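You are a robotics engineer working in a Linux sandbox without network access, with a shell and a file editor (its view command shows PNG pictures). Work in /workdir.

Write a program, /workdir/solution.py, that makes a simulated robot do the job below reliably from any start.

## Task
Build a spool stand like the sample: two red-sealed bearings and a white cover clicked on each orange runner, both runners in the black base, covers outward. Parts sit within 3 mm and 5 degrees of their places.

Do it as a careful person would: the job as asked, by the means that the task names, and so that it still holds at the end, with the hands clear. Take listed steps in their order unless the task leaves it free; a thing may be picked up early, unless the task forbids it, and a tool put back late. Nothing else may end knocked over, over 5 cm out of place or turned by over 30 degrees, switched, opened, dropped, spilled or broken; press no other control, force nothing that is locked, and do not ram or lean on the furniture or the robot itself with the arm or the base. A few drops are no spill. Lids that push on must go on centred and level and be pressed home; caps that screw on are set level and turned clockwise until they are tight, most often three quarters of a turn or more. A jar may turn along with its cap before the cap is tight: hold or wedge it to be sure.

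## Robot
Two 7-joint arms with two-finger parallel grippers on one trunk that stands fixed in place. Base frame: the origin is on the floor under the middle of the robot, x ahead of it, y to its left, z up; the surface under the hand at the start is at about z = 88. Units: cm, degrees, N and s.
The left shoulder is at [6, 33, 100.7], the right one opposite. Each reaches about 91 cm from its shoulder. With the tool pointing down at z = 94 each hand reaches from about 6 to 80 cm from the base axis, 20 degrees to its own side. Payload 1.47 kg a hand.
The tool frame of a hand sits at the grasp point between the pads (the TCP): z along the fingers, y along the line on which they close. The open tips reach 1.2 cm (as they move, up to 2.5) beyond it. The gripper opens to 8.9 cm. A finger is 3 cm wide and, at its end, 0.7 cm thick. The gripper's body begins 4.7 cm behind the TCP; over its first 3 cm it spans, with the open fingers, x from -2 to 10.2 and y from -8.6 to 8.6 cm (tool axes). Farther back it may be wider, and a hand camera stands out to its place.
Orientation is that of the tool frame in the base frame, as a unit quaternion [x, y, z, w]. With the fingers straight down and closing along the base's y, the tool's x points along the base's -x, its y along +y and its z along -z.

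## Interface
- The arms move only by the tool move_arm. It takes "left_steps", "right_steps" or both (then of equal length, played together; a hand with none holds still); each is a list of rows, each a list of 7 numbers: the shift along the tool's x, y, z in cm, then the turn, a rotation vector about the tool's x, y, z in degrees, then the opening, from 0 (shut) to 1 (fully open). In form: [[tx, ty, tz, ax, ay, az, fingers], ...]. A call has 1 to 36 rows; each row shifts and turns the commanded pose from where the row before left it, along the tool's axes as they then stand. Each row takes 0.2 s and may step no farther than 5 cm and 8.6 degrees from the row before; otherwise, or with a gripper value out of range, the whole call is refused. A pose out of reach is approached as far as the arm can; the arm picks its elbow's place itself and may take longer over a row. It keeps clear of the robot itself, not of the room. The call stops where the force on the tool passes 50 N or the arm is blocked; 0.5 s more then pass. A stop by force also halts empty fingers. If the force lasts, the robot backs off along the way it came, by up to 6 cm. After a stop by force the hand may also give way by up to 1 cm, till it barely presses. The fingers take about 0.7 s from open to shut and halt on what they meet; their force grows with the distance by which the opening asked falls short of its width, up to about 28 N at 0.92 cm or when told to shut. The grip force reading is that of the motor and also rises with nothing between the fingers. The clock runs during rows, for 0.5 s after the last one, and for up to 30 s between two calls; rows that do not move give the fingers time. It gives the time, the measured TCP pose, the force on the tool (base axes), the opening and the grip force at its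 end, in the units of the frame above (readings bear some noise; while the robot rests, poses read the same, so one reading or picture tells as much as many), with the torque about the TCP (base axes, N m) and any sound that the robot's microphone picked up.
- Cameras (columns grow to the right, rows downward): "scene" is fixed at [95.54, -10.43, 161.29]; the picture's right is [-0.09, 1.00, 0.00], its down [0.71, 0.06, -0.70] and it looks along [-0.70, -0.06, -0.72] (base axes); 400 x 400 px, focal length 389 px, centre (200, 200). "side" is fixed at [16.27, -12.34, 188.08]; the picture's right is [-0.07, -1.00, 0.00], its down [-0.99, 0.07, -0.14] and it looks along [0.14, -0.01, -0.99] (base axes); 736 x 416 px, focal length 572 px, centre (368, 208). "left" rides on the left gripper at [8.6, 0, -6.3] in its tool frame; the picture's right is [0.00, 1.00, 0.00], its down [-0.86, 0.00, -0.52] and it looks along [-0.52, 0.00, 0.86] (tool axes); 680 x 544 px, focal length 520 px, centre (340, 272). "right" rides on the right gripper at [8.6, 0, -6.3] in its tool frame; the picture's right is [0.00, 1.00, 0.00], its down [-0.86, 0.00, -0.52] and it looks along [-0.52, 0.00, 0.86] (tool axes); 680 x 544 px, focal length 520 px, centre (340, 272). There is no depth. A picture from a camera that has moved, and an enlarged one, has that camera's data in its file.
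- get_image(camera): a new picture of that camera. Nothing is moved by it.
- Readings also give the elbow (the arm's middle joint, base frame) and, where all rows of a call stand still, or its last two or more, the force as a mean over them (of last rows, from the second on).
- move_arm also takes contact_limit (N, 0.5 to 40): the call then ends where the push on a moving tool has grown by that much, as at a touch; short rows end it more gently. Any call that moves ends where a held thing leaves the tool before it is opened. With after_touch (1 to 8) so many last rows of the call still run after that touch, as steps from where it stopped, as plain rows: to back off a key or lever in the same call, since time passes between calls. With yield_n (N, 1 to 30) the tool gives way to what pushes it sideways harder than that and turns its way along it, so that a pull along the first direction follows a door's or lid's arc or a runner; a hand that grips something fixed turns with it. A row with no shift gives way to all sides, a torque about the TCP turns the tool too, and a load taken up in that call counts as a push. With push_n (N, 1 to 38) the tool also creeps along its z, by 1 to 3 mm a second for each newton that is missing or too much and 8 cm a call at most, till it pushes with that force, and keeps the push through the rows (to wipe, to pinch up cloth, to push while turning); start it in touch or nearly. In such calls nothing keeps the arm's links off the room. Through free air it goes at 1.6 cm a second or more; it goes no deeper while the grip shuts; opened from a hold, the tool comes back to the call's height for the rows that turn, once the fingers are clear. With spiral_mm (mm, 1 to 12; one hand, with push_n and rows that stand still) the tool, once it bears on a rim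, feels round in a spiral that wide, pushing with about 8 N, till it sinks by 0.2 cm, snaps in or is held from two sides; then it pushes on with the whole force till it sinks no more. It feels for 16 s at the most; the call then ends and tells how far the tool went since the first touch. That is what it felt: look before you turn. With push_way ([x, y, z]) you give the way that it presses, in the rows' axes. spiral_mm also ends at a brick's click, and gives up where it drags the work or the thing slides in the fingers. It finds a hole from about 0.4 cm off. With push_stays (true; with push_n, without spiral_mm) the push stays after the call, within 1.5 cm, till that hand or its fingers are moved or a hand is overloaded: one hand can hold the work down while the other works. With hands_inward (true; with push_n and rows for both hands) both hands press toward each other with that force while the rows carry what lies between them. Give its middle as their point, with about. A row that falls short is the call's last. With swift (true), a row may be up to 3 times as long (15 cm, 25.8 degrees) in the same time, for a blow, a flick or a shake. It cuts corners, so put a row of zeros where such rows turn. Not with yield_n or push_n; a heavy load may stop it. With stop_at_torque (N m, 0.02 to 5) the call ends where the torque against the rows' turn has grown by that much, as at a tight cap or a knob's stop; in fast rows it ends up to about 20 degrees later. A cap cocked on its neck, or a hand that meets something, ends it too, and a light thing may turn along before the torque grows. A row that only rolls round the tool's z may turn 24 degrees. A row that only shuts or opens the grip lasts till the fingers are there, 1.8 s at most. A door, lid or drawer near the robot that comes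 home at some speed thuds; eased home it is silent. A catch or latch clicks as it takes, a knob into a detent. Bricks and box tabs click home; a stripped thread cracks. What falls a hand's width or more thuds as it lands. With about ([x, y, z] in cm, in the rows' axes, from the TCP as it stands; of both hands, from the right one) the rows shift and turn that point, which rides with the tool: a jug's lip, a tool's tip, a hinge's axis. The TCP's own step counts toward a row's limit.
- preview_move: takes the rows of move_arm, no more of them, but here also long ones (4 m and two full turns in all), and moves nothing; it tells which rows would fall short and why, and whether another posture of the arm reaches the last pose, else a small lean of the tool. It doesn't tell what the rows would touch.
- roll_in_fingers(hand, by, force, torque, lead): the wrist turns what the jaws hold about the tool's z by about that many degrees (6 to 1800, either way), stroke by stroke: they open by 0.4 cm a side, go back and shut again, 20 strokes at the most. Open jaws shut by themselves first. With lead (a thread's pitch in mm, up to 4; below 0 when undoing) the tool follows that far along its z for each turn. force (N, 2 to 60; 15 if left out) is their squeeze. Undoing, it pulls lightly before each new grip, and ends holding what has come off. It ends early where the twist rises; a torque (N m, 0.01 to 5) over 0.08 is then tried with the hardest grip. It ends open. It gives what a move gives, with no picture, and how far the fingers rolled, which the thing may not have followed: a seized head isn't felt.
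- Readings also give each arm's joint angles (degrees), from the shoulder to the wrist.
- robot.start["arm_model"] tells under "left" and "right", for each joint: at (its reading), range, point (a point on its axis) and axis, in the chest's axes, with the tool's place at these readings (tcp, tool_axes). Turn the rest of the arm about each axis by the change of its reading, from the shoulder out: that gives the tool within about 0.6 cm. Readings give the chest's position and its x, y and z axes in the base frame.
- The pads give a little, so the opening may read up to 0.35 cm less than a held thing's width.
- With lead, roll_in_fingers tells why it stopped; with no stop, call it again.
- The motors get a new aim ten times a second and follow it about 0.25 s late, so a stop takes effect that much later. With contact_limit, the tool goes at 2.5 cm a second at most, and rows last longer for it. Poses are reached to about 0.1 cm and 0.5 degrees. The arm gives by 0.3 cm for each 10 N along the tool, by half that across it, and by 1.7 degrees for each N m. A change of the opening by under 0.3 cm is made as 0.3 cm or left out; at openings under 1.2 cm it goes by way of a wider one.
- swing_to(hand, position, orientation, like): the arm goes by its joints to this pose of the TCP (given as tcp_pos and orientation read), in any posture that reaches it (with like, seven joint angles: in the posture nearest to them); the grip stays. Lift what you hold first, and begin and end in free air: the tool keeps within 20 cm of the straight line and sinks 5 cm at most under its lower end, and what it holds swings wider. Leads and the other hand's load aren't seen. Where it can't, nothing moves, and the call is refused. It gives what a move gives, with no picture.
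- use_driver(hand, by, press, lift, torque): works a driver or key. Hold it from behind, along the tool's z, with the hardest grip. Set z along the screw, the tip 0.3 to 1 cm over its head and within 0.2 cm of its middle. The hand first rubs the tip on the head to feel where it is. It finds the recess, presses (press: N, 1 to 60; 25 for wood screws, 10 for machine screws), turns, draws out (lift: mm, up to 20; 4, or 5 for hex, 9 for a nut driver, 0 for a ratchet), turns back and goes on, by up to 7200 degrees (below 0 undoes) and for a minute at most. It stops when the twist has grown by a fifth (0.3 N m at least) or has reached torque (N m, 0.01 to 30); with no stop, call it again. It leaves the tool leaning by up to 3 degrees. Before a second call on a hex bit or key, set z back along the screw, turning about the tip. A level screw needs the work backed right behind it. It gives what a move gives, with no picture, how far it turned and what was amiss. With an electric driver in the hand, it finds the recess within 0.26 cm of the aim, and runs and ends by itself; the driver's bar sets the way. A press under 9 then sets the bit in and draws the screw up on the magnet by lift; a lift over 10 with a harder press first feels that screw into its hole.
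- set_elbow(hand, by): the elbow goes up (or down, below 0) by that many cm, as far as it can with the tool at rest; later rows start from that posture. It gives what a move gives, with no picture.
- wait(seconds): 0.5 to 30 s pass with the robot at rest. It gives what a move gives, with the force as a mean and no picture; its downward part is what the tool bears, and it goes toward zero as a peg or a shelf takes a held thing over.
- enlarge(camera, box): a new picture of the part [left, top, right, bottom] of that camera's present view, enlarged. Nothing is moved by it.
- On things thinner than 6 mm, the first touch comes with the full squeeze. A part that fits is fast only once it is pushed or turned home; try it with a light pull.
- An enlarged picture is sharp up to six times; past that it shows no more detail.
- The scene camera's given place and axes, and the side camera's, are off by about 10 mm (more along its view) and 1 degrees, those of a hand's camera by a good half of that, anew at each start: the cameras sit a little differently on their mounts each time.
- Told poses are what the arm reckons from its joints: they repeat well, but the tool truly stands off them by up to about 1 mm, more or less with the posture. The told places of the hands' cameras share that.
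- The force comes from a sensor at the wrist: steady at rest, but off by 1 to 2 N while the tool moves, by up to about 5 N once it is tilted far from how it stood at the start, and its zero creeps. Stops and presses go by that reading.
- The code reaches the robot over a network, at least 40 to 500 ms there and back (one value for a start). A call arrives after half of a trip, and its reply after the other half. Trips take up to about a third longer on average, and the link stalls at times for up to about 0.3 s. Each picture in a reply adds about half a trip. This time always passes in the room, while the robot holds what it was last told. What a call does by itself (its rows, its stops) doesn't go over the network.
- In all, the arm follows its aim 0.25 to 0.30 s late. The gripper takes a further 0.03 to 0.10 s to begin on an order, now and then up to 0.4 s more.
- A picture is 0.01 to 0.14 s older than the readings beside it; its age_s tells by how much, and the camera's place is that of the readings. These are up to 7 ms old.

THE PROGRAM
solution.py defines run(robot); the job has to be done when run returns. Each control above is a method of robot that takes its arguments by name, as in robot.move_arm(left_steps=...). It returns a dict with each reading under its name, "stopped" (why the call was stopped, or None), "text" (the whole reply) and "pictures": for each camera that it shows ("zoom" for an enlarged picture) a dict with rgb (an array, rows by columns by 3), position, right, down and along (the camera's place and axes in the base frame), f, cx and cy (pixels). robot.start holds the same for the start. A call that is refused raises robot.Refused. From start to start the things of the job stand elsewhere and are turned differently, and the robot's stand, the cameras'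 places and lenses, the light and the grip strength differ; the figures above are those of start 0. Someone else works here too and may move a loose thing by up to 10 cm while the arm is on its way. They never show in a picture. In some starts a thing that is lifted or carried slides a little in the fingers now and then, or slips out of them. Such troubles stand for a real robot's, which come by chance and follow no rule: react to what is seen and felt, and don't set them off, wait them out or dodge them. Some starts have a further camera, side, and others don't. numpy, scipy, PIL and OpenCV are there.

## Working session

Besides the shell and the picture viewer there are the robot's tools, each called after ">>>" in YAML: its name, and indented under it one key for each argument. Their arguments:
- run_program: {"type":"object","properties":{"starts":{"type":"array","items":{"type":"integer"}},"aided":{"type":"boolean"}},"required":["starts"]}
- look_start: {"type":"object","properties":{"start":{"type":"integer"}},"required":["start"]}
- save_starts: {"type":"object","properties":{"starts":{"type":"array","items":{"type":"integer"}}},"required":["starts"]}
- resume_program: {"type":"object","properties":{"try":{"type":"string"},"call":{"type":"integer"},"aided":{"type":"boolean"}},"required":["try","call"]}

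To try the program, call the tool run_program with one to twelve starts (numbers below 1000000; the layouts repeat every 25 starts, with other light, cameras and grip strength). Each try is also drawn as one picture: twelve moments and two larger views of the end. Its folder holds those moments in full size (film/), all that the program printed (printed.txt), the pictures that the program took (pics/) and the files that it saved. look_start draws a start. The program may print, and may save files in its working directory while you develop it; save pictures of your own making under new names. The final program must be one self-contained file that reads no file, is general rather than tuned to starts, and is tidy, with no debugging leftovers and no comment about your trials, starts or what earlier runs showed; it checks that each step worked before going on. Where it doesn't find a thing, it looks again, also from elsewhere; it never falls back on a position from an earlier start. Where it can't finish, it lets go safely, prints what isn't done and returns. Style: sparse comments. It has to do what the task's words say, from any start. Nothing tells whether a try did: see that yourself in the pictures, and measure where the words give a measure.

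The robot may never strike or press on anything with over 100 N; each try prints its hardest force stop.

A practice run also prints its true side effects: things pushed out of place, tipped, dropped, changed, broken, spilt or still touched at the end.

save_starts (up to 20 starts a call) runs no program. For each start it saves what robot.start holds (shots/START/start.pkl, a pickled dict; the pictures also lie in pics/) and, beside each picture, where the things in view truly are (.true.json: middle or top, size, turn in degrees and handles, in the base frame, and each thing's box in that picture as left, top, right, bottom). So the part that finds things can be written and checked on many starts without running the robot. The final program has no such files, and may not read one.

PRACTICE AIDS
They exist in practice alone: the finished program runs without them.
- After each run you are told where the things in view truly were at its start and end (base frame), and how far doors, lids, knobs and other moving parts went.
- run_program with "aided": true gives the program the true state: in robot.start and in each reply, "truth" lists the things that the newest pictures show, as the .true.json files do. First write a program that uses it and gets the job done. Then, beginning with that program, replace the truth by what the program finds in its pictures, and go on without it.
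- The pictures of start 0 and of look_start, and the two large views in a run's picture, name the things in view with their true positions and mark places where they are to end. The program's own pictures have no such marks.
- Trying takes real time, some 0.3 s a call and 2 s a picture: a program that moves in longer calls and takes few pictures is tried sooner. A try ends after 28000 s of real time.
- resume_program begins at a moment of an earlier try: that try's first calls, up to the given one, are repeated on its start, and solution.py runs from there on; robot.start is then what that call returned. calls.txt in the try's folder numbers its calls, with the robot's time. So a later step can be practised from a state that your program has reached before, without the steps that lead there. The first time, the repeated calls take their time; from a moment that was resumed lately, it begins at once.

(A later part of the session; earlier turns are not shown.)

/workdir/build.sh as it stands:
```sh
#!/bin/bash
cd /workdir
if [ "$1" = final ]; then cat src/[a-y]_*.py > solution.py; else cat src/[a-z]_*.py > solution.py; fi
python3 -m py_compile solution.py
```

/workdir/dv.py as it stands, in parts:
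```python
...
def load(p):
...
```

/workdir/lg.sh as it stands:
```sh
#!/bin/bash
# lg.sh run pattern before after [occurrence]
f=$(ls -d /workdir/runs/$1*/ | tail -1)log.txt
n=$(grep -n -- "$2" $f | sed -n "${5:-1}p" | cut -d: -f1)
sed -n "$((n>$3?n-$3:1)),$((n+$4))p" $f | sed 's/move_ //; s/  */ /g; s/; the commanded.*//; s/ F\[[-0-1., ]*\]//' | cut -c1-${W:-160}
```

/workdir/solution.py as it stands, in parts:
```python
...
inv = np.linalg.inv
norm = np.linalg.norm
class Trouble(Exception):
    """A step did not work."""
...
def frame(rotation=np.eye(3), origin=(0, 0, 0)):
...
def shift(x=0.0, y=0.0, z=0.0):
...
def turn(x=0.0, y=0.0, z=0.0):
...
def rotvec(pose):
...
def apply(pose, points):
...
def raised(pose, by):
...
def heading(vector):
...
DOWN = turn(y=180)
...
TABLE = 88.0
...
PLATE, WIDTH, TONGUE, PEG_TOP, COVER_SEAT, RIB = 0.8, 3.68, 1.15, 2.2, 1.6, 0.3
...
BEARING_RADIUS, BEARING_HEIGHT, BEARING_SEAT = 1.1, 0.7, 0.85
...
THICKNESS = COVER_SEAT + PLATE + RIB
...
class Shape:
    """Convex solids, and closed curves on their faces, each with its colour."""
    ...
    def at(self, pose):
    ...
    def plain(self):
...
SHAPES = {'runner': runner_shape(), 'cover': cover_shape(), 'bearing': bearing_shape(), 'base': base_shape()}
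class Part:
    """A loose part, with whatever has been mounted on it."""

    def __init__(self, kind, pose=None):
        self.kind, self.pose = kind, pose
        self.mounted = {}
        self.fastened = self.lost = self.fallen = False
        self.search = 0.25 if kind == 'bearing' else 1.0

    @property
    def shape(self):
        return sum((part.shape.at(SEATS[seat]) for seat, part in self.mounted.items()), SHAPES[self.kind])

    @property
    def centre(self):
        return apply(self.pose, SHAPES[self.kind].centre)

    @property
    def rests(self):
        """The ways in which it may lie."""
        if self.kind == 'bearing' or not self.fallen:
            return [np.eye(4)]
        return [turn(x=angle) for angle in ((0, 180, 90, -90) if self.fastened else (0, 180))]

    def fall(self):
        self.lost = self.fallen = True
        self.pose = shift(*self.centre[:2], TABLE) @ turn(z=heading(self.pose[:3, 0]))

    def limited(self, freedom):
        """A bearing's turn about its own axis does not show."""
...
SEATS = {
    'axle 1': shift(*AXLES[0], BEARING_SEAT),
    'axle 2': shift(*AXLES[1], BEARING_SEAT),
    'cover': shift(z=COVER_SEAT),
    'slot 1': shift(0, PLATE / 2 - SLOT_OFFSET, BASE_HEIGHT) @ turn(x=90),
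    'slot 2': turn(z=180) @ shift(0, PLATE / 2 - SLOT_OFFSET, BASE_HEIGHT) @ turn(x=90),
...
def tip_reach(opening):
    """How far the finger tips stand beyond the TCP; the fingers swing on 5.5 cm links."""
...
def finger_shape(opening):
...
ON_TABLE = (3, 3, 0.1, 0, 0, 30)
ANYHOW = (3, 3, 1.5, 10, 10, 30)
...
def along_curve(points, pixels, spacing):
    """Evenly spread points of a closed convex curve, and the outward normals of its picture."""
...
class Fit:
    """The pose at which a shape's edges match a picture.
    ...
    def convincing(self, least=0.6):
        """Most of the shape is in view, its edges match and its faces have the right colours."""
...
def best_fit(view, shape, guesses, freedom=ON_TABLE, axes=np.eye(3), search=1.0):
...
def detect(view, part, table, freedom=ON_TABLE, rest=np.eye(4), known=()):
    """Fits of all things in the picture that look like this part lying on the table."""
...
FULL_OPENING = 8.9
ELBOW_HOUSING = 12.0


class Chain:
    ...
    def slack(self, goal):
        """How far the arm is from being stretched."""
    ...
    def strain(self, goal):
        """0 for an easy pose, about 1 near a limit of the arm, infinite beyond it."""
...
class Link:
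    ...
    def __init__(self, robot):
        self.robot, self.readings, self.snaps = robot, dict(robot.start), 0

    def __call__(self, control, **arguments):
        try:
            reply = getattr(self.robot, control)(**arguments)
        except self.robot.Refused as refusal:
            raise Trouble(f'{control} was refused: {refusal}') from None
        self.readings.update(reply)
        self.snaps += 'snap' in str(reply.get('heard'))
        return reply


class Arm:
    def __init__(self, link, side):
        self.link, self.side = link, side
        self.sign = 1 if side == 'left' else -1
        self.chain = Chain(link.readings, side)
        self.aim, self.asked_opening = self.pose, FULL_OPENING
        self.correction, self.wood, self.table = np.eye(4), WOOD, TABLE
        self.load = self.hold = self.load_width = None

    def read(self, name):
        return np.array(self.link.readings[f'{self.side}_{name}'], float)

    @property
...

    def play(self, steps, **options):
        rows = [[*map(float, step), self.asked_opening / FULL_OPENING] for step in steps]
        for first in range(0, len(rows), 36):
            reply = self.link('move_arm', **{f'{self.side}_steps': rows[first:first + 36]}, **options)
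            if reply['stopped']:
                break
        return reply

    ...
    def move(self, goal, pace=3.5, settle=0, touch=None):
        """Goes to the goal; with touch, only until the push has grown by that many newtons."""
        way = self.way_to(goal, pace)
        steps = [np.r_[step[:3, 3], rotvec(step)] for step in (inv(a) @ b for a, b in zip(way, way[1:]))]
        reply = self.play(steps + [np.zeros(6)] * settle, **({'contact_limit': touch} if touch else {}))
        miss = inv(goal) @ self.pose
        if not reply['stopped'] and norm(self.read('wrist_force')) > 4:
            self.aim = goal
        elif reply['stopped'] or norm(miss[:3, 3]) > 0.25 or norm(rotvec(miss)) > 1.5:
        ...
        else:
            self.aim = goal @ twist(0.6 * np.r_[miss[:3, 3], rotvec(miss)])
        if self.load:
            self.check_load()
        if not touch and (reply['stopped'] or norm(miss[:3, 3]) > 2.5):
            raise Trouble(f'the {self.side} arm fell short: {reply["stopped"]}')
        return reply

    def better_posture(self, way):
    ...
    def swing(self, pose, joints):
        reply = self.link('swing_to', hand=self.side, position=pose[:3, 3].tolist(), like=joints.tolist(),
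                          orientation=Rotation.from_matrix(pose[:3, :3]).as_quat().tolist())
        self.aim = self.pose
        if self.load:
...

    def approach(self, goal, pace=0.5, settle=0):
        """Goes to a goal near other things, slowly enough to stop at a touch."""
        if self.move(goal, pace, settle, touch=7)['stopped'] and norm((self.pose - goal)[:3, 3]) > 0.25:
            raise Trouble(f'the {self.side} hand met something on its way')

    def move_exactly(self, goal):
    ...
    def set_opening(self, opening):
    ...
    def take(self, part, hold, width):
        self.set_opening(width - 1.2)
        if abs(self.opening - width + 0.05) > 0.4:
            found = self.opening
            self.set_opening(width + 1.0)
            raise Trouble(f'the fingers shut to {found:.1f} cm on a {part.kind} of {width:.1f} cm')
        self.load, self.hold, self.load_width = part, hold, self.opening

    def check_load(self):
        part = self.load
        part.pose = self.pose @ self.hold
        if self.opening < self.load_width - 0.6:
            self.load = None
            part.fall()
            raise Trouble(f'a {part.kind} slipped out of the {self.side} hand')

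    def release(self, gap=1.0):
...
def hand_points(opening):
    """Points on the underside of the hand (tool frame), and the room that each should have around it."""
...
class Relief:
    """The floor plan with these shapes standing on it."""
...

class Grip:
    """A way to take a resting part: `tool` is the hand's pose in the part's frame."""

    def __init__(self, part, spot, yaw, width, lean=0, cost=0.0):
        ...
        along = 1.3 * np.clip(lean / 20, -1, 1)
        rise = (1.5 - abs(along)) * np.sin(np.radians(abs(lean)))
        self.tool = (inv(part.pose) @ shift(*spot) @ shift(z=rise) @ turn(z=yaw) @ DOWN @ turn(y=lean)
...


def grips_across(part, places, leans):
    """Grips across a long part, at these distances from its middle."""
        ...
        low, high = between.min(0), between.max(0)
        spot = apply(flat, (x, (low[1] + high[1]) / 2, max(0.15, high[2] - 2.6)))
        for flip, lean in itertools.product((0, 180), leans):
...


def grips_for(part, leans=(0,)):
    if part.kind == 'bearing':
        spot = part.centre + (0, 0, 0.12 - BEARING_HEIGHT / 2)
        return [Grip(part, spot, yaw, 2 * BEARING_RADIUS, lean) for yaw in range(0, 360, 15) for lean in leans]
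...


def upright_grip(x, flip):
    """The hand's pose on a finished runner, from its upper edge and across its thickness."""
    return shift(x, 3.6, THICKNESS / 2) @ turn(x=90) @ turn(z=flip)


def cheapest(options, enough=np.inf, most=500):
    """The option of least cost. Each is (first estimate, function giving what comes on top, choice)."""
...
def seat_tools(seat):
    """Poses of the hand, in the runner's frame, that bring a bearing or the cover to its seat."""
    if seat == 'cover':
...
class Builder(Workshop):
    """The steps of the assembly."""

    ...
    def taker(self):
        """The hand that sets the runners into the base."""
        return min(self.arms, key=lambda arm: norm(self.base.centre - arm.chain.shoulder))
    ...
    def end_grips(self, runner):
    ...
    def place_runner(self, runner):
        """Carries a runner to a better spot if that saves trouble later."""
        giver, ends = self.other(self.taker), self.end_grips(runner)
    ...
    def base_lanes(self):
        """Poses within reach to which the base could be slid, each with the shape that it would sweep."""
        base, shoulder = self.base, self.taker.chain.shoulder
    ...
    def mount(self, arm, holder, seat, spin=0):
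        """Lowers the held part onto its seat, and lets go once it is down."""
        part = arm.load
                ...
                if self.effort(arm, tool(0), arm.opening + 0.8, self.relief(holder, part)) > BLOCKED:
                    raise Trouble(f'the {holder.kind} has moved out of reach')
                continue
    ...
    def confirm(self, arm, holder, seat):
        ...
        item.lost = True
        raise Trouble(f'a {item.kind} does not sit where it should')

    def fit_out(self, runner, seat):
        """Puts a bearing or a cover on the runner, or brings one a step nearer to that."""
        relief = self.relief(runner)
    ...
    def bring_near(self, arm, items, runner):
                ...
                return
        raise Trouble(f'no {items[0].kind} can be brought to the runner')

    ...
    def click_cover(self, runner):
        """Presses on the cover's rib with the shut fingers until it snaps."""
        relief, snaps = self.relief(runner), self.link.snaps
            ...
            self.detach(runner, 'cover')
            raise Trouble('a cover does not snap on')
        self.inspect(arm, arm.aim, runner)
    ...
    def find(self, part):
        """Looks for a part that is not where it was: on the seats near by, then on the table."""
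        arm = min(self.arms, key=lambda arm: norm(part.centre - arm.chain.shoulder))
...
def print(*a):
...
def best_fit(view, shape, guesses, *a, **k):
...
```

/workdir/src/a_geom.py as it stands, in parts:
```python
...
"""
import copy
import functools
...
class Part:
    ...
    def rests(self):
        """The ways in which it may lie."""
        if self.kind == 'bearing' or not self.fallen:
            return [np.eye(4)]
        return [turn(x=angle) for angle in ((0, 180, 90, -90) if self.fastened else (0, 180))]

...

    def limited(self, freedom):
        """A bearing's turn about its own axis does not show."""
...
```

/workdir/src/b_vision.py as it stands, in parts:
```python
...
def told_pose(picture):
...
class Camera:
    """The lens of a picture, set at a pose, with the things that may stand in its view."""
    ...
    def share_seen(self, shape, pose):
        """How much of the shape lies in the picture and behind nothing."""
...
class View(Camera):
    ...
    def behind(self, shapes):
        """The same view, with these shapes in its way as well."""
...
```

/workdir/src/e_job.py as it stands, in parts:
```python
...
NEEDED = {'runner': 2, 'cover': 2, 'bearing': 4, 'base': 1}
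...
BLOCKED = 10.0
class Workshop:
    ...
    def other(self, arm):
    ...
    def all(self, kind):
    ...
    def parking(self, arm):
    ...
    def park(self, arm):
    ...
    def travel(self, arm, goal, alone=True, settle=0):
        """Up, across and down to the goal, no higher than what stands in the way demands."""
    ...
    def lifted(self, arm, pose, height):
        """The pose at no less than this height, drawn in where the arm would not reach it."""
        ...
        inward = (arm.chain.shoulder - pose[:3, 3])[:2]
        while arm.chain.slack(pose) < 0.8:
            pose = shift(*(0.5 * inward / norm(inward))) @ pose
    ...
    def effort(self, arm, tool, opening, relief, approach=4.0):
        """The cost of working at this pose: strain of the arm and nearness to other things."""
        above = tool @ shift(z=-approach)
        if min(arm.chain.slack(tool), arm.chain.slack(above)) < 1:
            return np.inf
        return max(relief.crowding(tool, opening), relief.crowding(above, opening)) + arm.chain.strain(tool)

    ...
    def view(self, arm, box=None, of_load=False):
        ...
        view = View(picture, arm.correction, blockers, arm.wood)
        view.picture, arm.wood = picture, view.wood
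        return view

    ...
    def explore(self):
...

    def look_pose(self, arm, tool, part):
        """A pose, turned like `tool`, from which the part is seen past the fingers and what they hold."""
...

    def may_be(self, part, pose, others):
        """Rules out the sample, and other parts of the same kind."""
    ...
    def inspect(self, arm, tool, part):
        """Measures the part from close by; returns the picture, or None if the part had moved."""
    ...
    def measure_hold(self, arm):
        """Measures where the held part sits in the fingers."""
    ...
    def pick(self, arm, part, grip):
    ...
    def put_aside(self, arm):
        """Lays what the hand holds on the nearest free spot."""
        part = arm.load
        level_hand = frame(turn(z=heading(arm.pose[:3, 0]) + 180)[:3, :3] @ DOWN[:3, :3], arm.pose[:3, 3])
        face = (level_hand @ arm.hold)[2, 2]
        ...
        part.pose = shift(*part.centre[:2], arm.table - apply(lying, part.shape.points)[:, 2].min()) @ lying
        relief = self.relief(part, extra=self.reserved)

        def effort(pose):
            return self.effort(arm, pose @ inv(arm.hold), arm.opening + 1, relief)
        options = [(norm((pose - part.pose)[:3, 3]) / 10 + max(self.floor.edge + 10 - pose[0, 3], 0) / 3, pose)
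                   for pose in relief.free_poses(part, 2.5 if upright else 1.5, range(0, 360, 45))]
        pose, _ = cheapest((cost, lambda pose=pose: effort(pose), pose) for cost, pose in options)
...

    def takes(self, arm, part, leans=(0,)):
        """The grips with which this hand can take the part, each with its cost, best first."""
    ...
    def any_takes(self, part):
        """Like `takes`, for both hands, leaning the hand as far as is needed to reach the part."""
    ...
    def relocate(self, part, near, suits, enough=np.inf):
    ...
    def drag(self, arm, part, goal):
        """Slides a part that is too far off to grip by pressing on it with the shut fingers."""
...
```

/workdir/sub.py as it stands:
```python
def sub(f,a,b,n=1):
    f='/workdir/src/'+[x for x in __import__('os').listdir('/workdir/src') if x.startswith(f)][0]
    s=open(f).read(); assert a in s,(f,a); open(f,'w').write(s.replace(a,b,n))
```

```bash
cd /workdir && python3 - <<'E'
from sub import sub
# ---- geometry
sub('a','''    def fall(self):''','''    @property
    def askew(self):
        """Whether it stands on edge or rests on something else."""
        lowest = apply(self.pose, self.shape.points)[:, 2].min()
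        return self.fallen and (abs(self.pose[2, 2]) < 0.993 or lowest > TABLE + 0.55)

    def fall(self):''')
# ---- arm
sub('c','ELBOW_HOUSING = 12.0\n','ELBOW_HOUSING = 12.0\nCROSSING = 25.5  # how far a hand may go to the side where the other one is parked\n')
sub('c',"self.robot, self.readings, self.snaps = robot, dict(robot.start), 0","self.robot, self.readings, self.snapped = robot, dict(robot.start), False")
sub('c',"self.snaps += 'snap' in str(reply.get('heard'))","self.snapped |= 'snap' in str(reply.get('heard'))")
sub('c','''        self.load = self.hold = self.load_width = None
''','''        self.load = self.hold = self.load_width = None
        self.lens = link.readings['pictures'][side]
        self.mount = inv(self.pose) @ told_pose(self.lens)
        self.mishaps = []
''')
sub('c','''    def play(self, steps''','''    def reaches(self, pose, spare=1.0):
        across = -self.sign * apply(pose, hand_points(4.0)[0])[:, 1]
        return self.chain.slack(pose) > spare and across.max() < CROSSING

    def fail(self, pose, reason):
        self.mishaps.append(pose)
        raise Trouble(f'the {self.side} hand {reason}')

    def wariness(self, pose):
        """A cost on poses like those at which something went wrong before."""
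        return 2.5 * sum(norm((pose - mishap)[:2, 3]) < 2 and norm(rotvec(inv(pose) @ mishap)) < 20
                         for mishap in self.mishaps)

    def play(self, steps''')
sub('c','''            raise Trouble(f'the {self.side} arm fell short: {reply["stopped"]}')
        return reply''','''            self.fail(goal, 'fell short')
        return reply''')
sub('c','''        reply = self.link('swing_to', hand=self.side, position=pose[:3, 3].tolist(), like=joints.tolist(),
                          orientation=Rotation.from_matrix(pose[:3, :3]).as_quat().tolist())
        self.aim = self.pose''','''        """Changes the arm's posture, where the robot finds a way to."""
        try:
            reply = self.link('swing_to', hand=self.side, position=pose[:3, 3].tolist(), like=joints.tolist(),
                              orientation=Rotation.from_matrix(pose[:3, :3]).as_quat().tolist())
        except Trouble:
            return
        self.aim = self.pose''')
sub('c','''            raise Trouble(f'the {self.side} arm fell short: {reply["stopped"]}')

    def approach''','''            self.fail(pose, 'was stopped')

    def approach''')
sub('c','''        if self.move(goal, pace, settle, touch=7)['stopped'] and norm((self.pose - goal)[:3, 3]) > 0.25:
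            raise Trouble(f'the {self.side} hand met something on its way')''','''        stopped = self.move(goal, pace, settle, touch=7)['stopped']
        if norm((self.pose - goal)[:3, 3]) > (0.3 if stopped else 0.6):
            self.fail(goal, 'met something on its way' if stopped else 'fell short')''')
sub('c','''        if abs(self.opening - width + 0.05) > 0.4:
            found = self.opening
            self.set_opening(width + 1.0)
            raise Trouble(f'the fingers shut to {found:.1f} cm on a {part.kind} of {width:.1f} cm')''','''        if not self.asked_opening + 0.4 < self.opening < width + 0.35:
            self.set_opening(width + 1.0)
            self.fail(self.aim, f'missed a {part.kind}')''')
sub('c','''        if self.load:
            self.check_load()
''','''        self.check_load()
''',2)
sub('c','''        part = self.load
        part.pose = self.pose @ self.hold
''','''        part = self.load
        if part is None:
            return
        part.pose = self.pose @ self.hold
''')
# ---- grips
sub('d','class Grip:','FINGER_GAP = 0.04\n\n\nclass Grip:')
sub('d',"rise = (1.5 - abs(along)) * np.sin(np.radians(abs(lean)))","rise = (1.5 - abs(along)) * np.sin(np.radians(abs(lean))) - 0.08 * bool(lean)")
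sub('d',"max(0.15, high[2] - 2.6)","max(FINGER_GAP, high[2] - 2.6)")
sub('d',"(0, 0, 0.12 - BEARING_HEIGHT / 2)","(0, 0, FINGER_GAP - BEARING_HEIGHT / 2)")
sub('d','''def upright_grip(x, flip):
    """The hand's pose on a finished runner, from its upper edge and across its thickness."""
    return shift(x, 3.6, THICKNESS / 2) @ turn(x=90) @ turn(z=flip)
''','''def end_grips(part):
    return list(grips_across(part, (-4.2, 4.2), (0,)))


def edge_grip(x, flip, thickness=THICKNESS):
    """The hand's pose on a runner or cover, from its upper edge and across its thickness."""
    return shift(x, 3.6 if thickness > PLATE else 4.85, thickness / 2) @ turn(x=90) @ turn(z=flip)
''')
# ---- workshop
sub('e',"        while arm.chain.slack(pose) < 0.8:","        while not arm.reaches(pose, 0.8) and norm((arm.chain.shoulder - pose[:3, 3])[:2]) > 20:")
sub('e','''        if min(arm.chain.slack(tool), arm.chain.slack(above)) < 1:
            return np.inf
        return max(relief.crowding(tool, opening), relief.crowding(above, opening)) + arm.chain.strain(tool)''','''        if not (arm.reaches(tool) and arm.reaches(above)):
            return np.inf
        crowding = max(relief.crowding(tool, opening), relief.crowding(above, opening))
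        return crowding + arm.chain.strain(tool) + arm.wariness(tool)''')
sub('e','''        view.picture, arm.wood = picture, view.wood
''','''        arm.wood = view.wood
''')
s=open('src/e_job.py').read()
a=s.index("    def look_pose"); b=s.index("    def may_be")
s=s[:a]+'''    def neighbours(self, part, load):
        return [other for other in self.parts
                if other not in (part, load) and not other.lost and norm(other.centre - part.centre) < 45]

    def look_pose(self, arm, tool, part):
        """A pose, turned like `tool`, from which the part is seen past the fingers and what they hold."""
        relief, shape = self.relief(arm.load), part.shape
        hand = finger_shape(arm.opening)
        if arm.load:
            hand += arm.load.shape.at(arm.hold)
        near = [other.shape.at(other.pose) for other in self.neighbours(part, arm.load)
                if norm(other.centre - part.centre) < 10]
        wide = arm.load is not None and arm.load.kind != 'bearing'
        aside = (8.5 if part.kind == 'base' else 7.0) if wide else 0
        depth = 13.0 if part.kind == 'base' else 7.5 if part.kind == 'bearing' and not arm.load else 11.0
        ahead = -1.5 if wide else 1.2
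        centred = frame(tool[:3, :3], part.centre)

        def rest(pose):
            camera = Camera(arm.lens, pose @ arm.mount, sum(near, hand.at(pose)))
            over_edge = max(self.floor.edge + 5 - pose[0, 3], 0) * (arm.load is not None)
            return (self.effort(arm, pose, arm.opening, relief, 0) + over_edge / 2
                    + 10 * (1 - camera.share_seen(shape, part.pose)))

        options = [(abs(x) / 2 + (z - depth) / 3 + abs(abs(y) - aside) / 2, centred @ shift(-ahead - x, -y, -z))
                   for x in (0, -2, 2, 4) for y in ((-aside, aside) if wide else (0, -3, 3))
                   for z in (depth, depth + 3)]
        pose, _ = cheapest((first, functools.partial(rest, pose), pose) for first, pose in options)
        return self.lifted(arm, options[0][1], 0) if pose is None else pose

    def sight(self, arm, view, part):
        """Updates the part's pose from the picture; False if it is not in it."""
        freedom, others = ANYHOW if part.fallen else ON_TABLE, self.neighbours(part, arm.load)
        fits = []
        if not part.lost:
            near = [other.shape.at(other.pose).plain() for other in others if norm(other.centre - part.centre) < 10]
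            fits = [best_fit(view.behind(near), part.shape, [part.pose], part.limited(freedom), search=part.search)]
        if not (fits and fits[0].convincing(0.5)):
            known = [other.shape.at(other.pose) for other in others if set(other.colours) & set(part.colours)]
            fits = [fit for rest in part.rests for fit in detect(view, part, arm.table, freedom, rest, known)
                    if self.may_be(part, fit.pose, others)]
        if fits:
            part.pose, part.lost = max(fits, key=lambda fit: fit.score).pose, False
        return bool(fits)

'''+s[b:]
a=s.index("        level_hand = frame("); b=s.index("        relief = self.relief(part, extra=self.reserved)\n\n        def effort")
s=s[:a]+'''        roll = min((0, 180, 50, -50), key=lambda roll: (turn(x=roll) @ inv(arm.hold))[2, 2])
        lying = turn(z=heading(part.pose[:3, 0])) @ turn(x=roll)
        part.pose = shift(*part.centre[:2], arm.table - apply(lying, part.shape.points)[:, 2].min()) @ lying
'''+s[b:]
s=s.replace("2.5 if upright else 1.5","2.5 if roll % 180 else 1.5")
open('src/e_job.py','w').write(s)
sub('e','''    def takes(self, arm''','''    def retreat(self):
        """Takes the hands up and away from whatever they were at."""
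        for arm in self.arms:
            with contextlib.suppress(Trouble):
                arm.check_load()
                if arm.pose[2, 3] < TABLE + 6:
                    arm.move(self.lifted(arm, arm.aim, TABLE + 7), pace=1.5)

    def let_go(self, arm):
        """Sets down what the hand still holds, on a free spot if possible, and parks."""
        with contextlib.suppress(Trouble):
            if arm.load:
                self.put_aside(arm)
        with contextlib.suppress(Trouble):
            if arm.load:
                arm.move(raised(arm.aim, TABLE - arm.aim[2, 3]), pace=0.4, touch=3)
                arm.release()
                arm.back_off(6)
        with contextlib.suppress(Trouble):
            self.park(arm)

    def takes(self, arm''')
sub('a','import copy','import contextlib\nimport copy')
E
cat > src/f_build.py <<'E'
ENGAGEMENT = {'bearing': PEG_TOP - BEARING_SEAT, 'cover': PEG_TOP - COVER_SEAT, 'runner': TONGUE}
SEATS_FOR = {'bearing': ('axle 1', 'axle 2'), 'cover': ('cover',), 'runner': ('slot 1', 'slot 2'), 'base': ()}
NUDGES = ((0, 0), (0, 0), (0.09, 0), (-0.09, 0), (0, 0.09), (0, -0.09))
SEATED = (0.15, 0.15, 0.15, 1.5, 1.5, 1.5)
EXTRA_CARRY = 3.0
PATIENCE = 30


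def seat_tools(seat):
    """Poses of the hand, in the runner's frame, that bring a bearing or the cover to its seat."""
    if seat == 'cover':
        height = COVER_SEAT + FINGER_GAP + tip_reach(WIDTH)
        return [shift(0, WIDTH / 2, height) @ turn(z=flip) @ DOWN for flip in (0, 180)]
    above, side = raised(SEATS[seat], FINGER_GAP + tip_reach(2 * BEARING_RADIUS)), np.sign(SEATS[seat][0, 3])
    return [above @ turn(z=side * slant + flip) @ DOWN for slant in (22, 40) for flip in (0, 180)]


def empty_seats(holder):
    seats = SEATS_FOR['runner'] if holder.kind == 'base' else SEATS_FOR['bearing'] + SEATS_FOR['cover']
    return [seat for seat in seats if seat not in holder.mounted]


def joints_made(part):
    return part.fastened + sum(1 + joints_made(item) for item in part.mounted.values())


class Builder(Workshop):
    """The steps of the assembly."""

    @property
    def base(self):
        return self.all('base')[0]

    @property
    def taker(self):
        """The hand that sets the runners into the base."""
        return self.nearest_arm(self.base)

    def nearest_arm(self, part):
        return min(self.arms, key=lambda arm: norm(part.centre - arm.chain.shoulder))

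    # -- where the work is done

    def seat_effort(self, arm, pose, seat, relief):
        opening = 4.8 if seat == 'cover' else 3.2
        return min(self.effort(arm, pose @ tool, opening, relief) for tool in seat_tools(seat))

    def place_runner(self, runner):
        """Carries a runner to a better spot if that saves trouble later."""
        giver, ends = self.other(self.taker), end_grips(runner)
        stock = {kind: sorted(self.all(kind), key=lambda part: norm(part.centre - runner.centre))
                 for kind in ('bearing', 'cover')}
        hands = {'cover': self.arms}
        for seat in empty_seats(runner):
            item = stock['cover' if seat == 'cover' else 'bearing'].pop(0)
            hands[seat] = [arm for arm in self.arms if self.takes(arm, item)] or self.arms

        def suits(pose, relief):
            cost = min(EXTRA_CARRY, *(self.effort(giver, pose @ grip.tool, grip.opening, relief) for grip in ends))
            for seat, able in hands.items():
                cost += min(self.seat_effort(arm, pose, seat, relief) + EXTRA_CARRY * (arm not in able)
                            for arm in self.arms)
            return cost

        staying = suits(runner.pose, self.relief(runner))
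        if self.reserved and Relief(self.floor, self.reserved).room(apply(runner.pose, runner.shape.points)).min() < 0.5:
            staying += 2 * EXTRA_CARRY
        worth_it = staying > (BLOCKED + EXTRA_CARRY if runner.mounted else EXTRA_CARRY)
        return worth_it and self.relocate(runner, self.arms, suits, staying - 1.0)

    def base_effort(self, pose, relief):
        return max(min(self.effort(self.taker, pose @ SEATS[slot] @ edge_grip(0, flip), 3.4, relief) for flip in (0, 180))
                   for slot in empty_seats(self.base))

    def base_lanes(self):
        """Poses within reach to which the base could be slid, each with the shape that it would sweep."""
        base, shoulder = self.base, self.taker.chain.shoulder
        for swerve in (0, -20, 20, -40, 40):
            step = apply(turn(z=heading(shoulder - base.centre) + swerve), (1, 0, 0))
            for distance in range(2, 32):
                if norm((base.centre + distance * step - shoulder)[:2]) < 64:
                    goal = shift(*(distance * step)) @ base.pose
                    swept = np.vstack([apply(pose, SHAPES['base'].points) for pose in (base.pose, goal)])
                    yield goal, Shape([('black', swept)])
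                    break

    def place_base(self):
        base = self.base
        if self.relocate(base, [self.taker], self.base_effort, BLOCKED):
            return
        relief = self.relief(base)

        def room(lane):
            hull = cv2.convexHull(np.float32(lane[1].points[:, :2]))[:, 0]
            return min(relief.room(along_curve(hull, hull, 0.5)[0]).min(), 1.5)

        goal, _ = max(self.base_lanes(), key=room)
        self.drag(self.taker, base, goal)

    def bring_near(self, arm, items, runner):
        def suits(pose, relief):
            return min(self.effort(arm, pose @ grip.tool, grip.opening, relief) for grip in grips)

        for item in sorted(items, key=lambda item: norm(item.centre - runner.centre)):
            grips = grips_for(item)[::4] if item.kind == 'bearing' else grips_for(item)[:2]
            if self.relocate(item, [arm], suits):
                return
        raise Trouble(f'no {items[0].kind} can be brought to the runner')

    # -- mounting

    def attach(self, holder, seat, item):
        self.parts.remove(item)
        holder.mounted[seat], item.lost = item, False

    def detach(self, holder, seat):
        item = holder.mounted.pop(seat)
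        item.pose = holder.pose @ SEATS[seat]
        item.lost = item.fallen = True
        self.parts.append(item)

    def sits(self, view, holder, seat, item):
        """Whether the picture shows the item on this seat; None where the seat is out of sight."""
        around = Part(holder.kind)
        around.mounted = {name: other for name, other in holder.mounted.items() if name != seat}
        view, place, shape = view.behind([around.shape.at(holder.pose)]), holder.pose @ SEATS[seat], item.shape
        for search in (0.1, 0.25):
            fit = Fit(view, shape, place, item.limited(SEATED), search=search)
            off = inv(place) @ fit.pose
            if fit.score > 0.45 and norm(apply(off, shape.centre) - shape.centre) < 0.3 and norm(rotvec(off)) < 5:
                return True
        return False if view.share_seen(shape, place) > 0.6 else None

    def confirm(self, arm, holder, seat):
        item = holder.mounted[seat]
        for _ in range(2):
            view = self.inspect(arm, arm.aim, holder)
            if view and self.sits(view, holder, seat, item):
                return
        self.detach(holder, seat)
        raise Trouble(f'a {item.kind} does not sit where it should')

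    def aim_at(self, arm, holder, tool):
        """Measures the holder for the hand's pose `tool` in its frame, following it if it has moved."""
        for _ in range(3):
            view = self.inspect(arm, holder.pose @ tool, holder)
            if view:
                break
            if self.effort(arm, holder.pose @ tool, arm.opening + 0.8, self.relief(holder, arm.load)) > BLOCKED:
                raise Trouble(f'the {holder.kind} has moved out of reach')
        else:
            raise Trouble(f'the {holder.kind} cannot be made out')
        for seat, item in list(holder.mounted.items()):
            if item.kind == 'bearing' and self.sits(view, holder, seat, item) is False:
                self.detach(holder, seat)
                raise Trouble('a bearing has left its axle')

    def mount(self, arm, holder, seat, spin=0):
        """Lowers the held part onto its seat, and lets go once it is down."""
        part, place = arm.load, SEATS[seat] @ turn(z=spin)
        engagement = ENGAGEMENT[part.kind]

        def tool(above, nudge=(0, 0)):
            return raised(holder.pose @ shift(*nudge) @ place, above) @ inv(arm.hold)

        for nudge in NUDGES:
            self.aim_at(arm, holder, place @ inv(arm.hold))
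            self.measure_hold(arm)
            self.travel(arm, tool(engagement + 0.9), settle=2)
            self.measure_hold(arm)
            arm.move_exactly(tool(engagement + 0.2, nudge))
            arm.move(tool(-0.5, nudge), pace=0.15, touch=8)
            gap = (arm.pose - tool(0))[2, 3]
            print('  gap', round(gap, 3))
            if -0.3 < gap < engagement - 0.27:
                break
            arm.move(raised(arm.aim, 2.5))
        else:
            arm.fail(tool(0), f'cannot get the {part.kind} onto its seat')
        if part.kind == 'runner' or gap > 0.2:
            arm.move(raised(arm.aim, -1.2), pace=0.15, touch=14)
        arm.release(0.7)
        self.attach(holder, seat, part)
        arm.move(self.lifted(arm, arm.aim, arm.aim[2, 3] + 4.5))
        self.confirm(arm, holder, seat)

    def fit_out(self, runner, seat):
        """Puts a bearing or a cover on the runner, or brings one a step nearer to that."""
        relief = self.relief(runner)
        efforts = {arm: self.seat_effort(arm, runner.pose, seat, relief) for arm in self.arms}
        items = self.all('cover' if seat == 'cover' else 'bearing')
        options = []
        for arm, item in itertools.product([arm for arm in self.arms if efforts[arm] < BLOCKED], items):
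            swap = 0.5 * (norm((self.parking(arm) - arm.aim)[:3, 3]) < 2)
            for cost, grip in self.takes(arm, item)[:4]:
                cost += swap + norm(item.centre - runner.centre) / 30
                if seat == 'cover':
                    cost += self.effort(arm, runner.pose @ SEATS[seat] @ grip.tool, grip.opening, relief)
                else:
                    cost += efforts[arm]
                options.append((cost, arm, item, grip))
        cost, arm, item, grip = min(options, key=lambda option: option[0], default=(np.inf, None, None, None))
        if cost > BLOCKED:
            return self.bring_near(min(self.arms, key=efforts.get), items, runner)
        self.pick(arm, item, grip)
        spin, self.link.snapped = 0, False
        if item.kind == 'bearing':
            tool = min(seat_tools(seat), key=lambda tool: self.effort(arm, runner.pose @ tool, 3.2, self.relief(runner, item)))
            spin = heading(tool[:3, 0]) - heading(inv(arm.hold)[:3, 0])
        self.mount(arm, runner, seat, spin)

    def click_cover(self, runner):
        """Presses on the cover's rib with the shut fingers until it snaps."""
        relief = self.relief(runner)
        tools = [shift(0, 2.15, THICKNESS + tip_reach(0)) @ turn(z=yaw) @ DOWN for yaw in (0, 180, 90, -90)]
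        arm, tool = min(itertools.product(self.arms, tools), key=lambda way: (
            self.effort(way[0], runner.pose @ way[1], 0.0, relief) + norm(runner.pose @ way[1] - way[0].aim) / 20))
        for force in (32, 38, None):
            if self.link.snapped:
                break
            self.aim_at(arm, runner, tool)
            arm.set_opening(0)
            self.travel(arm, raised(runner.pose @ tool, 1.0))
            if arm.move(raised(arm.aim, -1.6), pace=0.15, touch=4)['stopped']:
                arm.press(force)
            arm.move(raised(runner.pose @ tool, 3))
        if not self.link.snapped:
            self.detach(runner, 'cover')
            self.parts[-1].lost = False
            raise Trouble('a cover does not snap on')
        runner.fastened = True
        self.inspect(arm, arm.aim, runner)

    # -- from hand to hand

    def best_meeting(self, part, arm, grip, edge):
        """A pose of the part in the air, and its cost, for this arm's grip and the other one's grip on the edge.

        The part is rolled so that each hand leans to its own side.
        """
        relief = self.relief(part)
        edge_up = np.array([0, -arm.sign, 1]) / np.sqrt(2)
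        face_up = -np.sign(grip.tool[2, 2]) * np.array([0, arm.sign, 1]) / np.sqrt(2)
        rolled = frame(np.column_stack([np.cross(edge_up, face_up), edge_up, face_up]))

        def rest(pose):
            return (self.effort(arm, pose @ grip.tool, grip.opening, relief)
                    + self.effort(self.other(arm), pose @ edge, 4.5, relief))

        options = []
        for x, y in itertools.product(np.arange(max(self.floor.edge + 10, 42), 64, 4), range(-16, 13, 4)):
            for swing in (0, -25, 25, -45, 45):
                cost = abs(swing) / 60 + abs(y + 2) / 20 + abs(x - 52) / 25 + max(7 - relief.room((x, y)), 0) / 5
                pose = shift(x, y, TABLE + 7.5) @ turn(z=swing) @ rolled
                options.append((cost, functools.partial(rest, pose), pose))
        return cheapest(options, BLOCKED, 120)

    def hand_over(self, giver, taker, meeting, grip, width):
        part = giver.load
        self.measure_hold(giver)
        self.travel(giver, meeting @ inv(giver.hold), settle=2)
        self.measure_hold(giver)
        taker.set_opening(width + 2.0)
        self.travel(taker, part.pose @ grip @ shift(z=-8), alone=False, settle=2)
        try:
            giver.check_load()
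            self.measure_hold(giver)
            fit = best_fit(self.view(taker), part.shape, [part.pose], (0.3, 0.3, 0.3, 0.5, 0.5, 0.5), search=0.5)
            tool = (fit.pose if fit.score > 0.5 else part.pose) @ grip
            taker.move(tool @ shift(z=-4.5))
            taker.approach(tool, settle=1)
            taker.take(part, inv(grip), width)
        except Trouble:
            taker.back_off(8)
            raise
        giver.release(1.6)
        giver.back_off(8)
        self.park(giver)
        taker.check_load()
        self.measure_hold(taker)

    def free_ends(self, part, arm):
        """Carries the part to where this hand can take it by either end."""
        ends = end_grips(part)

        def suits(pose, relief):
            efforts = [self.effort(arm, pose @ grip.tool, grip.opening, relief) for grip in ends]
            return max(min(efforts[0::2]), min(efforts[1::2]), min(efforts[:2]), min(efforts[2:]))

        if not self.relocate(part, [arm], suits):
            raise Trouble(f'the {part.kind} cannot be handed over')

    def stand_up(self, runner):
        """Passes a finished runner to the hand that sets it upright into the base."""
        base, taker = self.base, self.taker
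        giver = self.other(taker)
        if self.base_effort(base.pose, self.relief(base)) > 2 * EXTRA_CARRY:
            return self.place_base()
        options = []
        for grip, slot, flip in itertools.product(end_grips(runner), empty_seats(base), (0, 180)):
            edge = edge_grip(-0.7 * np.sign(grip.tool[0, 3]), flip)
            cost = (self.effort(giver, runner.pose @ grip.tool, grip.opening, self.relief(runner))
                    + self.effort(taker, base.pose @ SEATS[slot] @ edge, 3.4, self.relief(runner, base)))
            meeting, more = self.best_meeting(runner, giver, grip, edge) if cost < BLOCKED else (None, 0)
            if meeting is not None:
                options.append((cost + more, grip, slot, edge, meeting))
        if not options:
            return self.free_ends(runner, giver)
        _, grip, slot, edge, meeting = min(options, key=lambda option: option[0])
        self.pick(giver, runner, grip)
        self.hand_over(giver, taker, meeting, edge, THICKNESS)
        self.mount(taker, base, slot)

    def turn_over(self, part):
        """Passes a part that lies face down to the other hand, and takes it back from its other face."""
        arm, options = self.nearest_arm(part), []
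        for grip, back, flip in itertools.product(end_grips(part), end_grips(Part(part.kind, np.eye(4))), (0, 180)):
            edge = edge_grip(-0.7 * np.sign(grip.tool[0, 3]), flip, PLATE)
            cost = self.effort(arm, part.pose @ grip.tool, grip.opening, self.relief(part))
            if cost < BLOCKED and grip.tool[0, 3] * back.tool[0, 3] > 0:
                (there, first), (home, second) = (self.best_meeting(part, arm, way, edge) for way in (grip, back))
                if there is not None and home is not None:
                    options.append((cost + first + second, grip, back, edge, there, home))
        if not options:
            return self.free_ends(part, arm)
        _, grip, back, edge, there, home = min(options, key=lambda option: option[0])
        self.pick(arm, part, grip)
        self.hand_over(arm, self.other(arm), there, edge, PLATE)
        self.hand_over(self.other(arm), arm, home, back.tool, back.width)
        self.put_aside(arm)

    # -- setbacks

    def find(self, part):
        """Looks for a part that is not where it was: on the seats near by, then on the table."""
        arm = self.nearest_arm(part)
        arm.set_opening(FULL_OPENING)
        for holder in self.all('base' if part.kind == 'runner' else 'runner') if part.fallen else []:
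            seats = [seat for seat in SEATS_FOR[part.kind] if seat in empty_seats(holder)
                     and norm((apply(holder.pose @ SEATS[seat], SHAPES[part.kind].centre) - part.centre)[:2]) < 3]
            if seats and not holder.lost:
                tool = shift(*holder.centre) @ turn(z=heading(holder.centre - arm.chain.shoulder) + 180) @ DOWN
                self.travel(arm, self.look_pose(arm, tool, holder), settle=2)
                view = self.view(arm)
                for seat in seats:
                    if self.sits(view, holder, seat, part):
                        return self.attach(holder, seat, part)
        try:
            self.search(arm, part)
        except Trouble:
            if part.mounted and not part.fastened:
                self.detach(part, list(part.mounted)[-1])
            raise

    def straighten(self, part):
        takes = self.any_takes(part)
        if not takes:
            part.lost = True
            raise Trouble(f'a fallen {part.kind} cannot be gripped')
        _, arm, grip = min(takes, key=lambda take: take[0])
        self.pick(arm, part, grip)
        self.put_aside(arm)

    # -- the whole

    def next_step(self):
        for arm in self.arms:
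            if arm.load:
                return self.put_aside(arm)
        for part in reversed(self.parts):
            if part.askew and not part.lost and part.kind != 'bearing':
                return self.straighten(part)
        for part in reversed(self.parts):
            if part.lost:
                return self.find(part)
        for part in self.parts:
            if part.pose[2, 2] < 0 and not part.fastened:
                return self.turn_over(part)
        runners = sorted(self.all('runner'), key=lambda runner: (-len(runner.mounted), runner.centre[0]))
        for runner in runners:
            if not runner.fastened:
                if not self.place_runner(runner):
                    seats = empty_seats(runner)
                    self.fit_out(runner, seats[0]) if seats else self.click_cover(runner)
                return
        self.reserved = []
        self.stand_up(runners[0])

    def build(self):
        self.explore()
        if self.base_effort(self.base.pose, self.relief(self.base)) == np.inf:
            self.reserved = [swept for _, swept in self.base_lanes()][:1]
        most = idle = 0
        while self.all('runner'):
            try:
                self.next_step()
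            except Trouble as trouble:
                print(f'Setback: {trouble}.')
                idle += 2
                self.retreat()
            made = sum(map(joints_made, self.parts))
            most, idle = max(most, made), 0 if made > most else idle + 1
            if idle > PATIENCE:
                raise Trouble('the work no longer gets on')

    def left_undone(self):
        if len(self.parts) + sum(map(joints_made, self.parts)) < sum(NEEDED.values()):
            return 'nothing has been assembled'
        loose = [f'{len(self.all(kind))} {kind}(s) not mounted' for kind in ENGAGEMENT if self.all(kind)]
        return ', '.join(loose + ['a cover not clicked on' for runner in self.all('runner')
                                  if 'cover' in runner.mounted and not runner.fastened])


def run(robot):
    builder = Builder(robot)
    try:
        builder.build()
    except Trouble as trouble:
        print(f'Not finished, as {trouble}: {builder.left_undone()}.')
    for arm in sorted(builder.arms, key=lambda arm: arm.load is not None):
        builder.let_go(arm)
E
python3 - <<'E'
from sub import sub
sub('c','''    def back_off(self''','''    def press(self, force):
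        """Pushes along the fingers; with no force given, as hard as a move allows."""
        if force:
            self.play([np.zeros(6)] * 8, push_n=force)
            self.aim = self.pose
        else:
            self.move(self.aim @ shift(z=3.5), pace=0.15, touch=40)

    def back_off(self''')
sub('z',"('Trouble', 'Not', 'Done')","('Setback', 'Not', 'Done')")
sub('z',"stand_up bring_near'","stand_up bring_near turn_over straighten free_ends'")
sub('z',"if control in ('get_image',): _truth","if control in ('get_image',): _truth") if False else None
sub('z',"k.get('contact_limit', '')","k.get('contact_limit', k.get('push_n', ''))")
sub('z',"r['text'][:400].replace('\\n', ' | ')","[l[:260] for l in r['text'].split('\\n') if 'short' in l or 'commanded' in l or 'reach' in l]")
sub('z',"def _judge(truth):",'''_sits = Builder.sits
def _s(self, view, holder, seat, item):
    out = _sits(self, view, holder, seat, item); print('    sits', seat, out, *_last); _last.clear(); return out
Builder.sits = _s
_last = []; _init = Fit.__init__
def _i(self, view, shape, guess, *a, **k):
    _init(self, view, shape, guess, *a, **k)
    if sys._getframe(1).f_code.co_name == 'sits':
        d = inv(guess) @ self.pose; _last.append(f's{self.score:.2f} n{self.count} d{apply(d, shape.centre) - shape.centre}{norm(rotvec(d)):.1f}')
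Fit.__init__ = _i
def _judge(truth):''')
E
./build.sh && python3 -m pyflakes solution.py 2>/dev/null | head; sed -i 's/"Trouble"/"Setback"/' lg.sh; grep -n "upright_grip\|snaps\|self.end_grips\|self.empty_seats" solution.py
```

```text
1613:        """Presses on the cover's rib with the shut fingers until it snaps."""
```

```bash
cd /workdir && python3 - <<'E'
from sub import sub
sub('a','''        if self.kind == 'bearing' or not self.fallen:
            return [np.eye(4)]
''','''        if self.kind in ('bearing', 'base') or self.pose is None:
            return [np.eye(4)]
        if not self.fallen:
            return [turn(x=180 * (self.pose[2, 2] < 0))]
''')
sub('a','''    def limited(self''','''    def settle(self, table):
        """Takes it to lie flat on the table from now on."""
        self.fallen, shape = False, self.shape
        lying = turn(z=heading(self.pose[:3, 0])) @ self.rests[0]
        centre, lowest = apply(self.pose, shape.centre) - apply(lying, shape.centre), apply(lying, shape.points)[:, 2].min()
        self.pose = shift(*centre[:2], table - lowest) @ lying

    def limited(self''')
sub('a'," or self.pose is None:",":")
sub('e','''            self.search(arm, part)
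            return None
        moved''','''            self.search(arm, part)
            return None
        if part.fallen and not part.askew:
            part.settle(arm.table)
            self.sight(arm, view, part)
        moved''')
sub('f','''        arm.set_opening(FULL_OPENING)
        for holder''','''        arm.set_opening(FULL_OPENING)
        tool = turn(z=heading(part.centre - arm.chain.shoulder) + 180) @ DOWN
        for holder''')
sub('f','''                tool = shift(*holder.centre) @ turn(z=heading(holder.centre - arm.chain.shoulder) + 180) @ DOWN
''','')
sub('f','''                self.detach(part, list(part.mounted)[-1])
            raise
''','''                self.detach(part, list(part.mounted)[-1])
            raise
        if part.fallen:
            self.inspect(arm, tool, part)
''')
E
./build.sh
```

```text
(no output)
```

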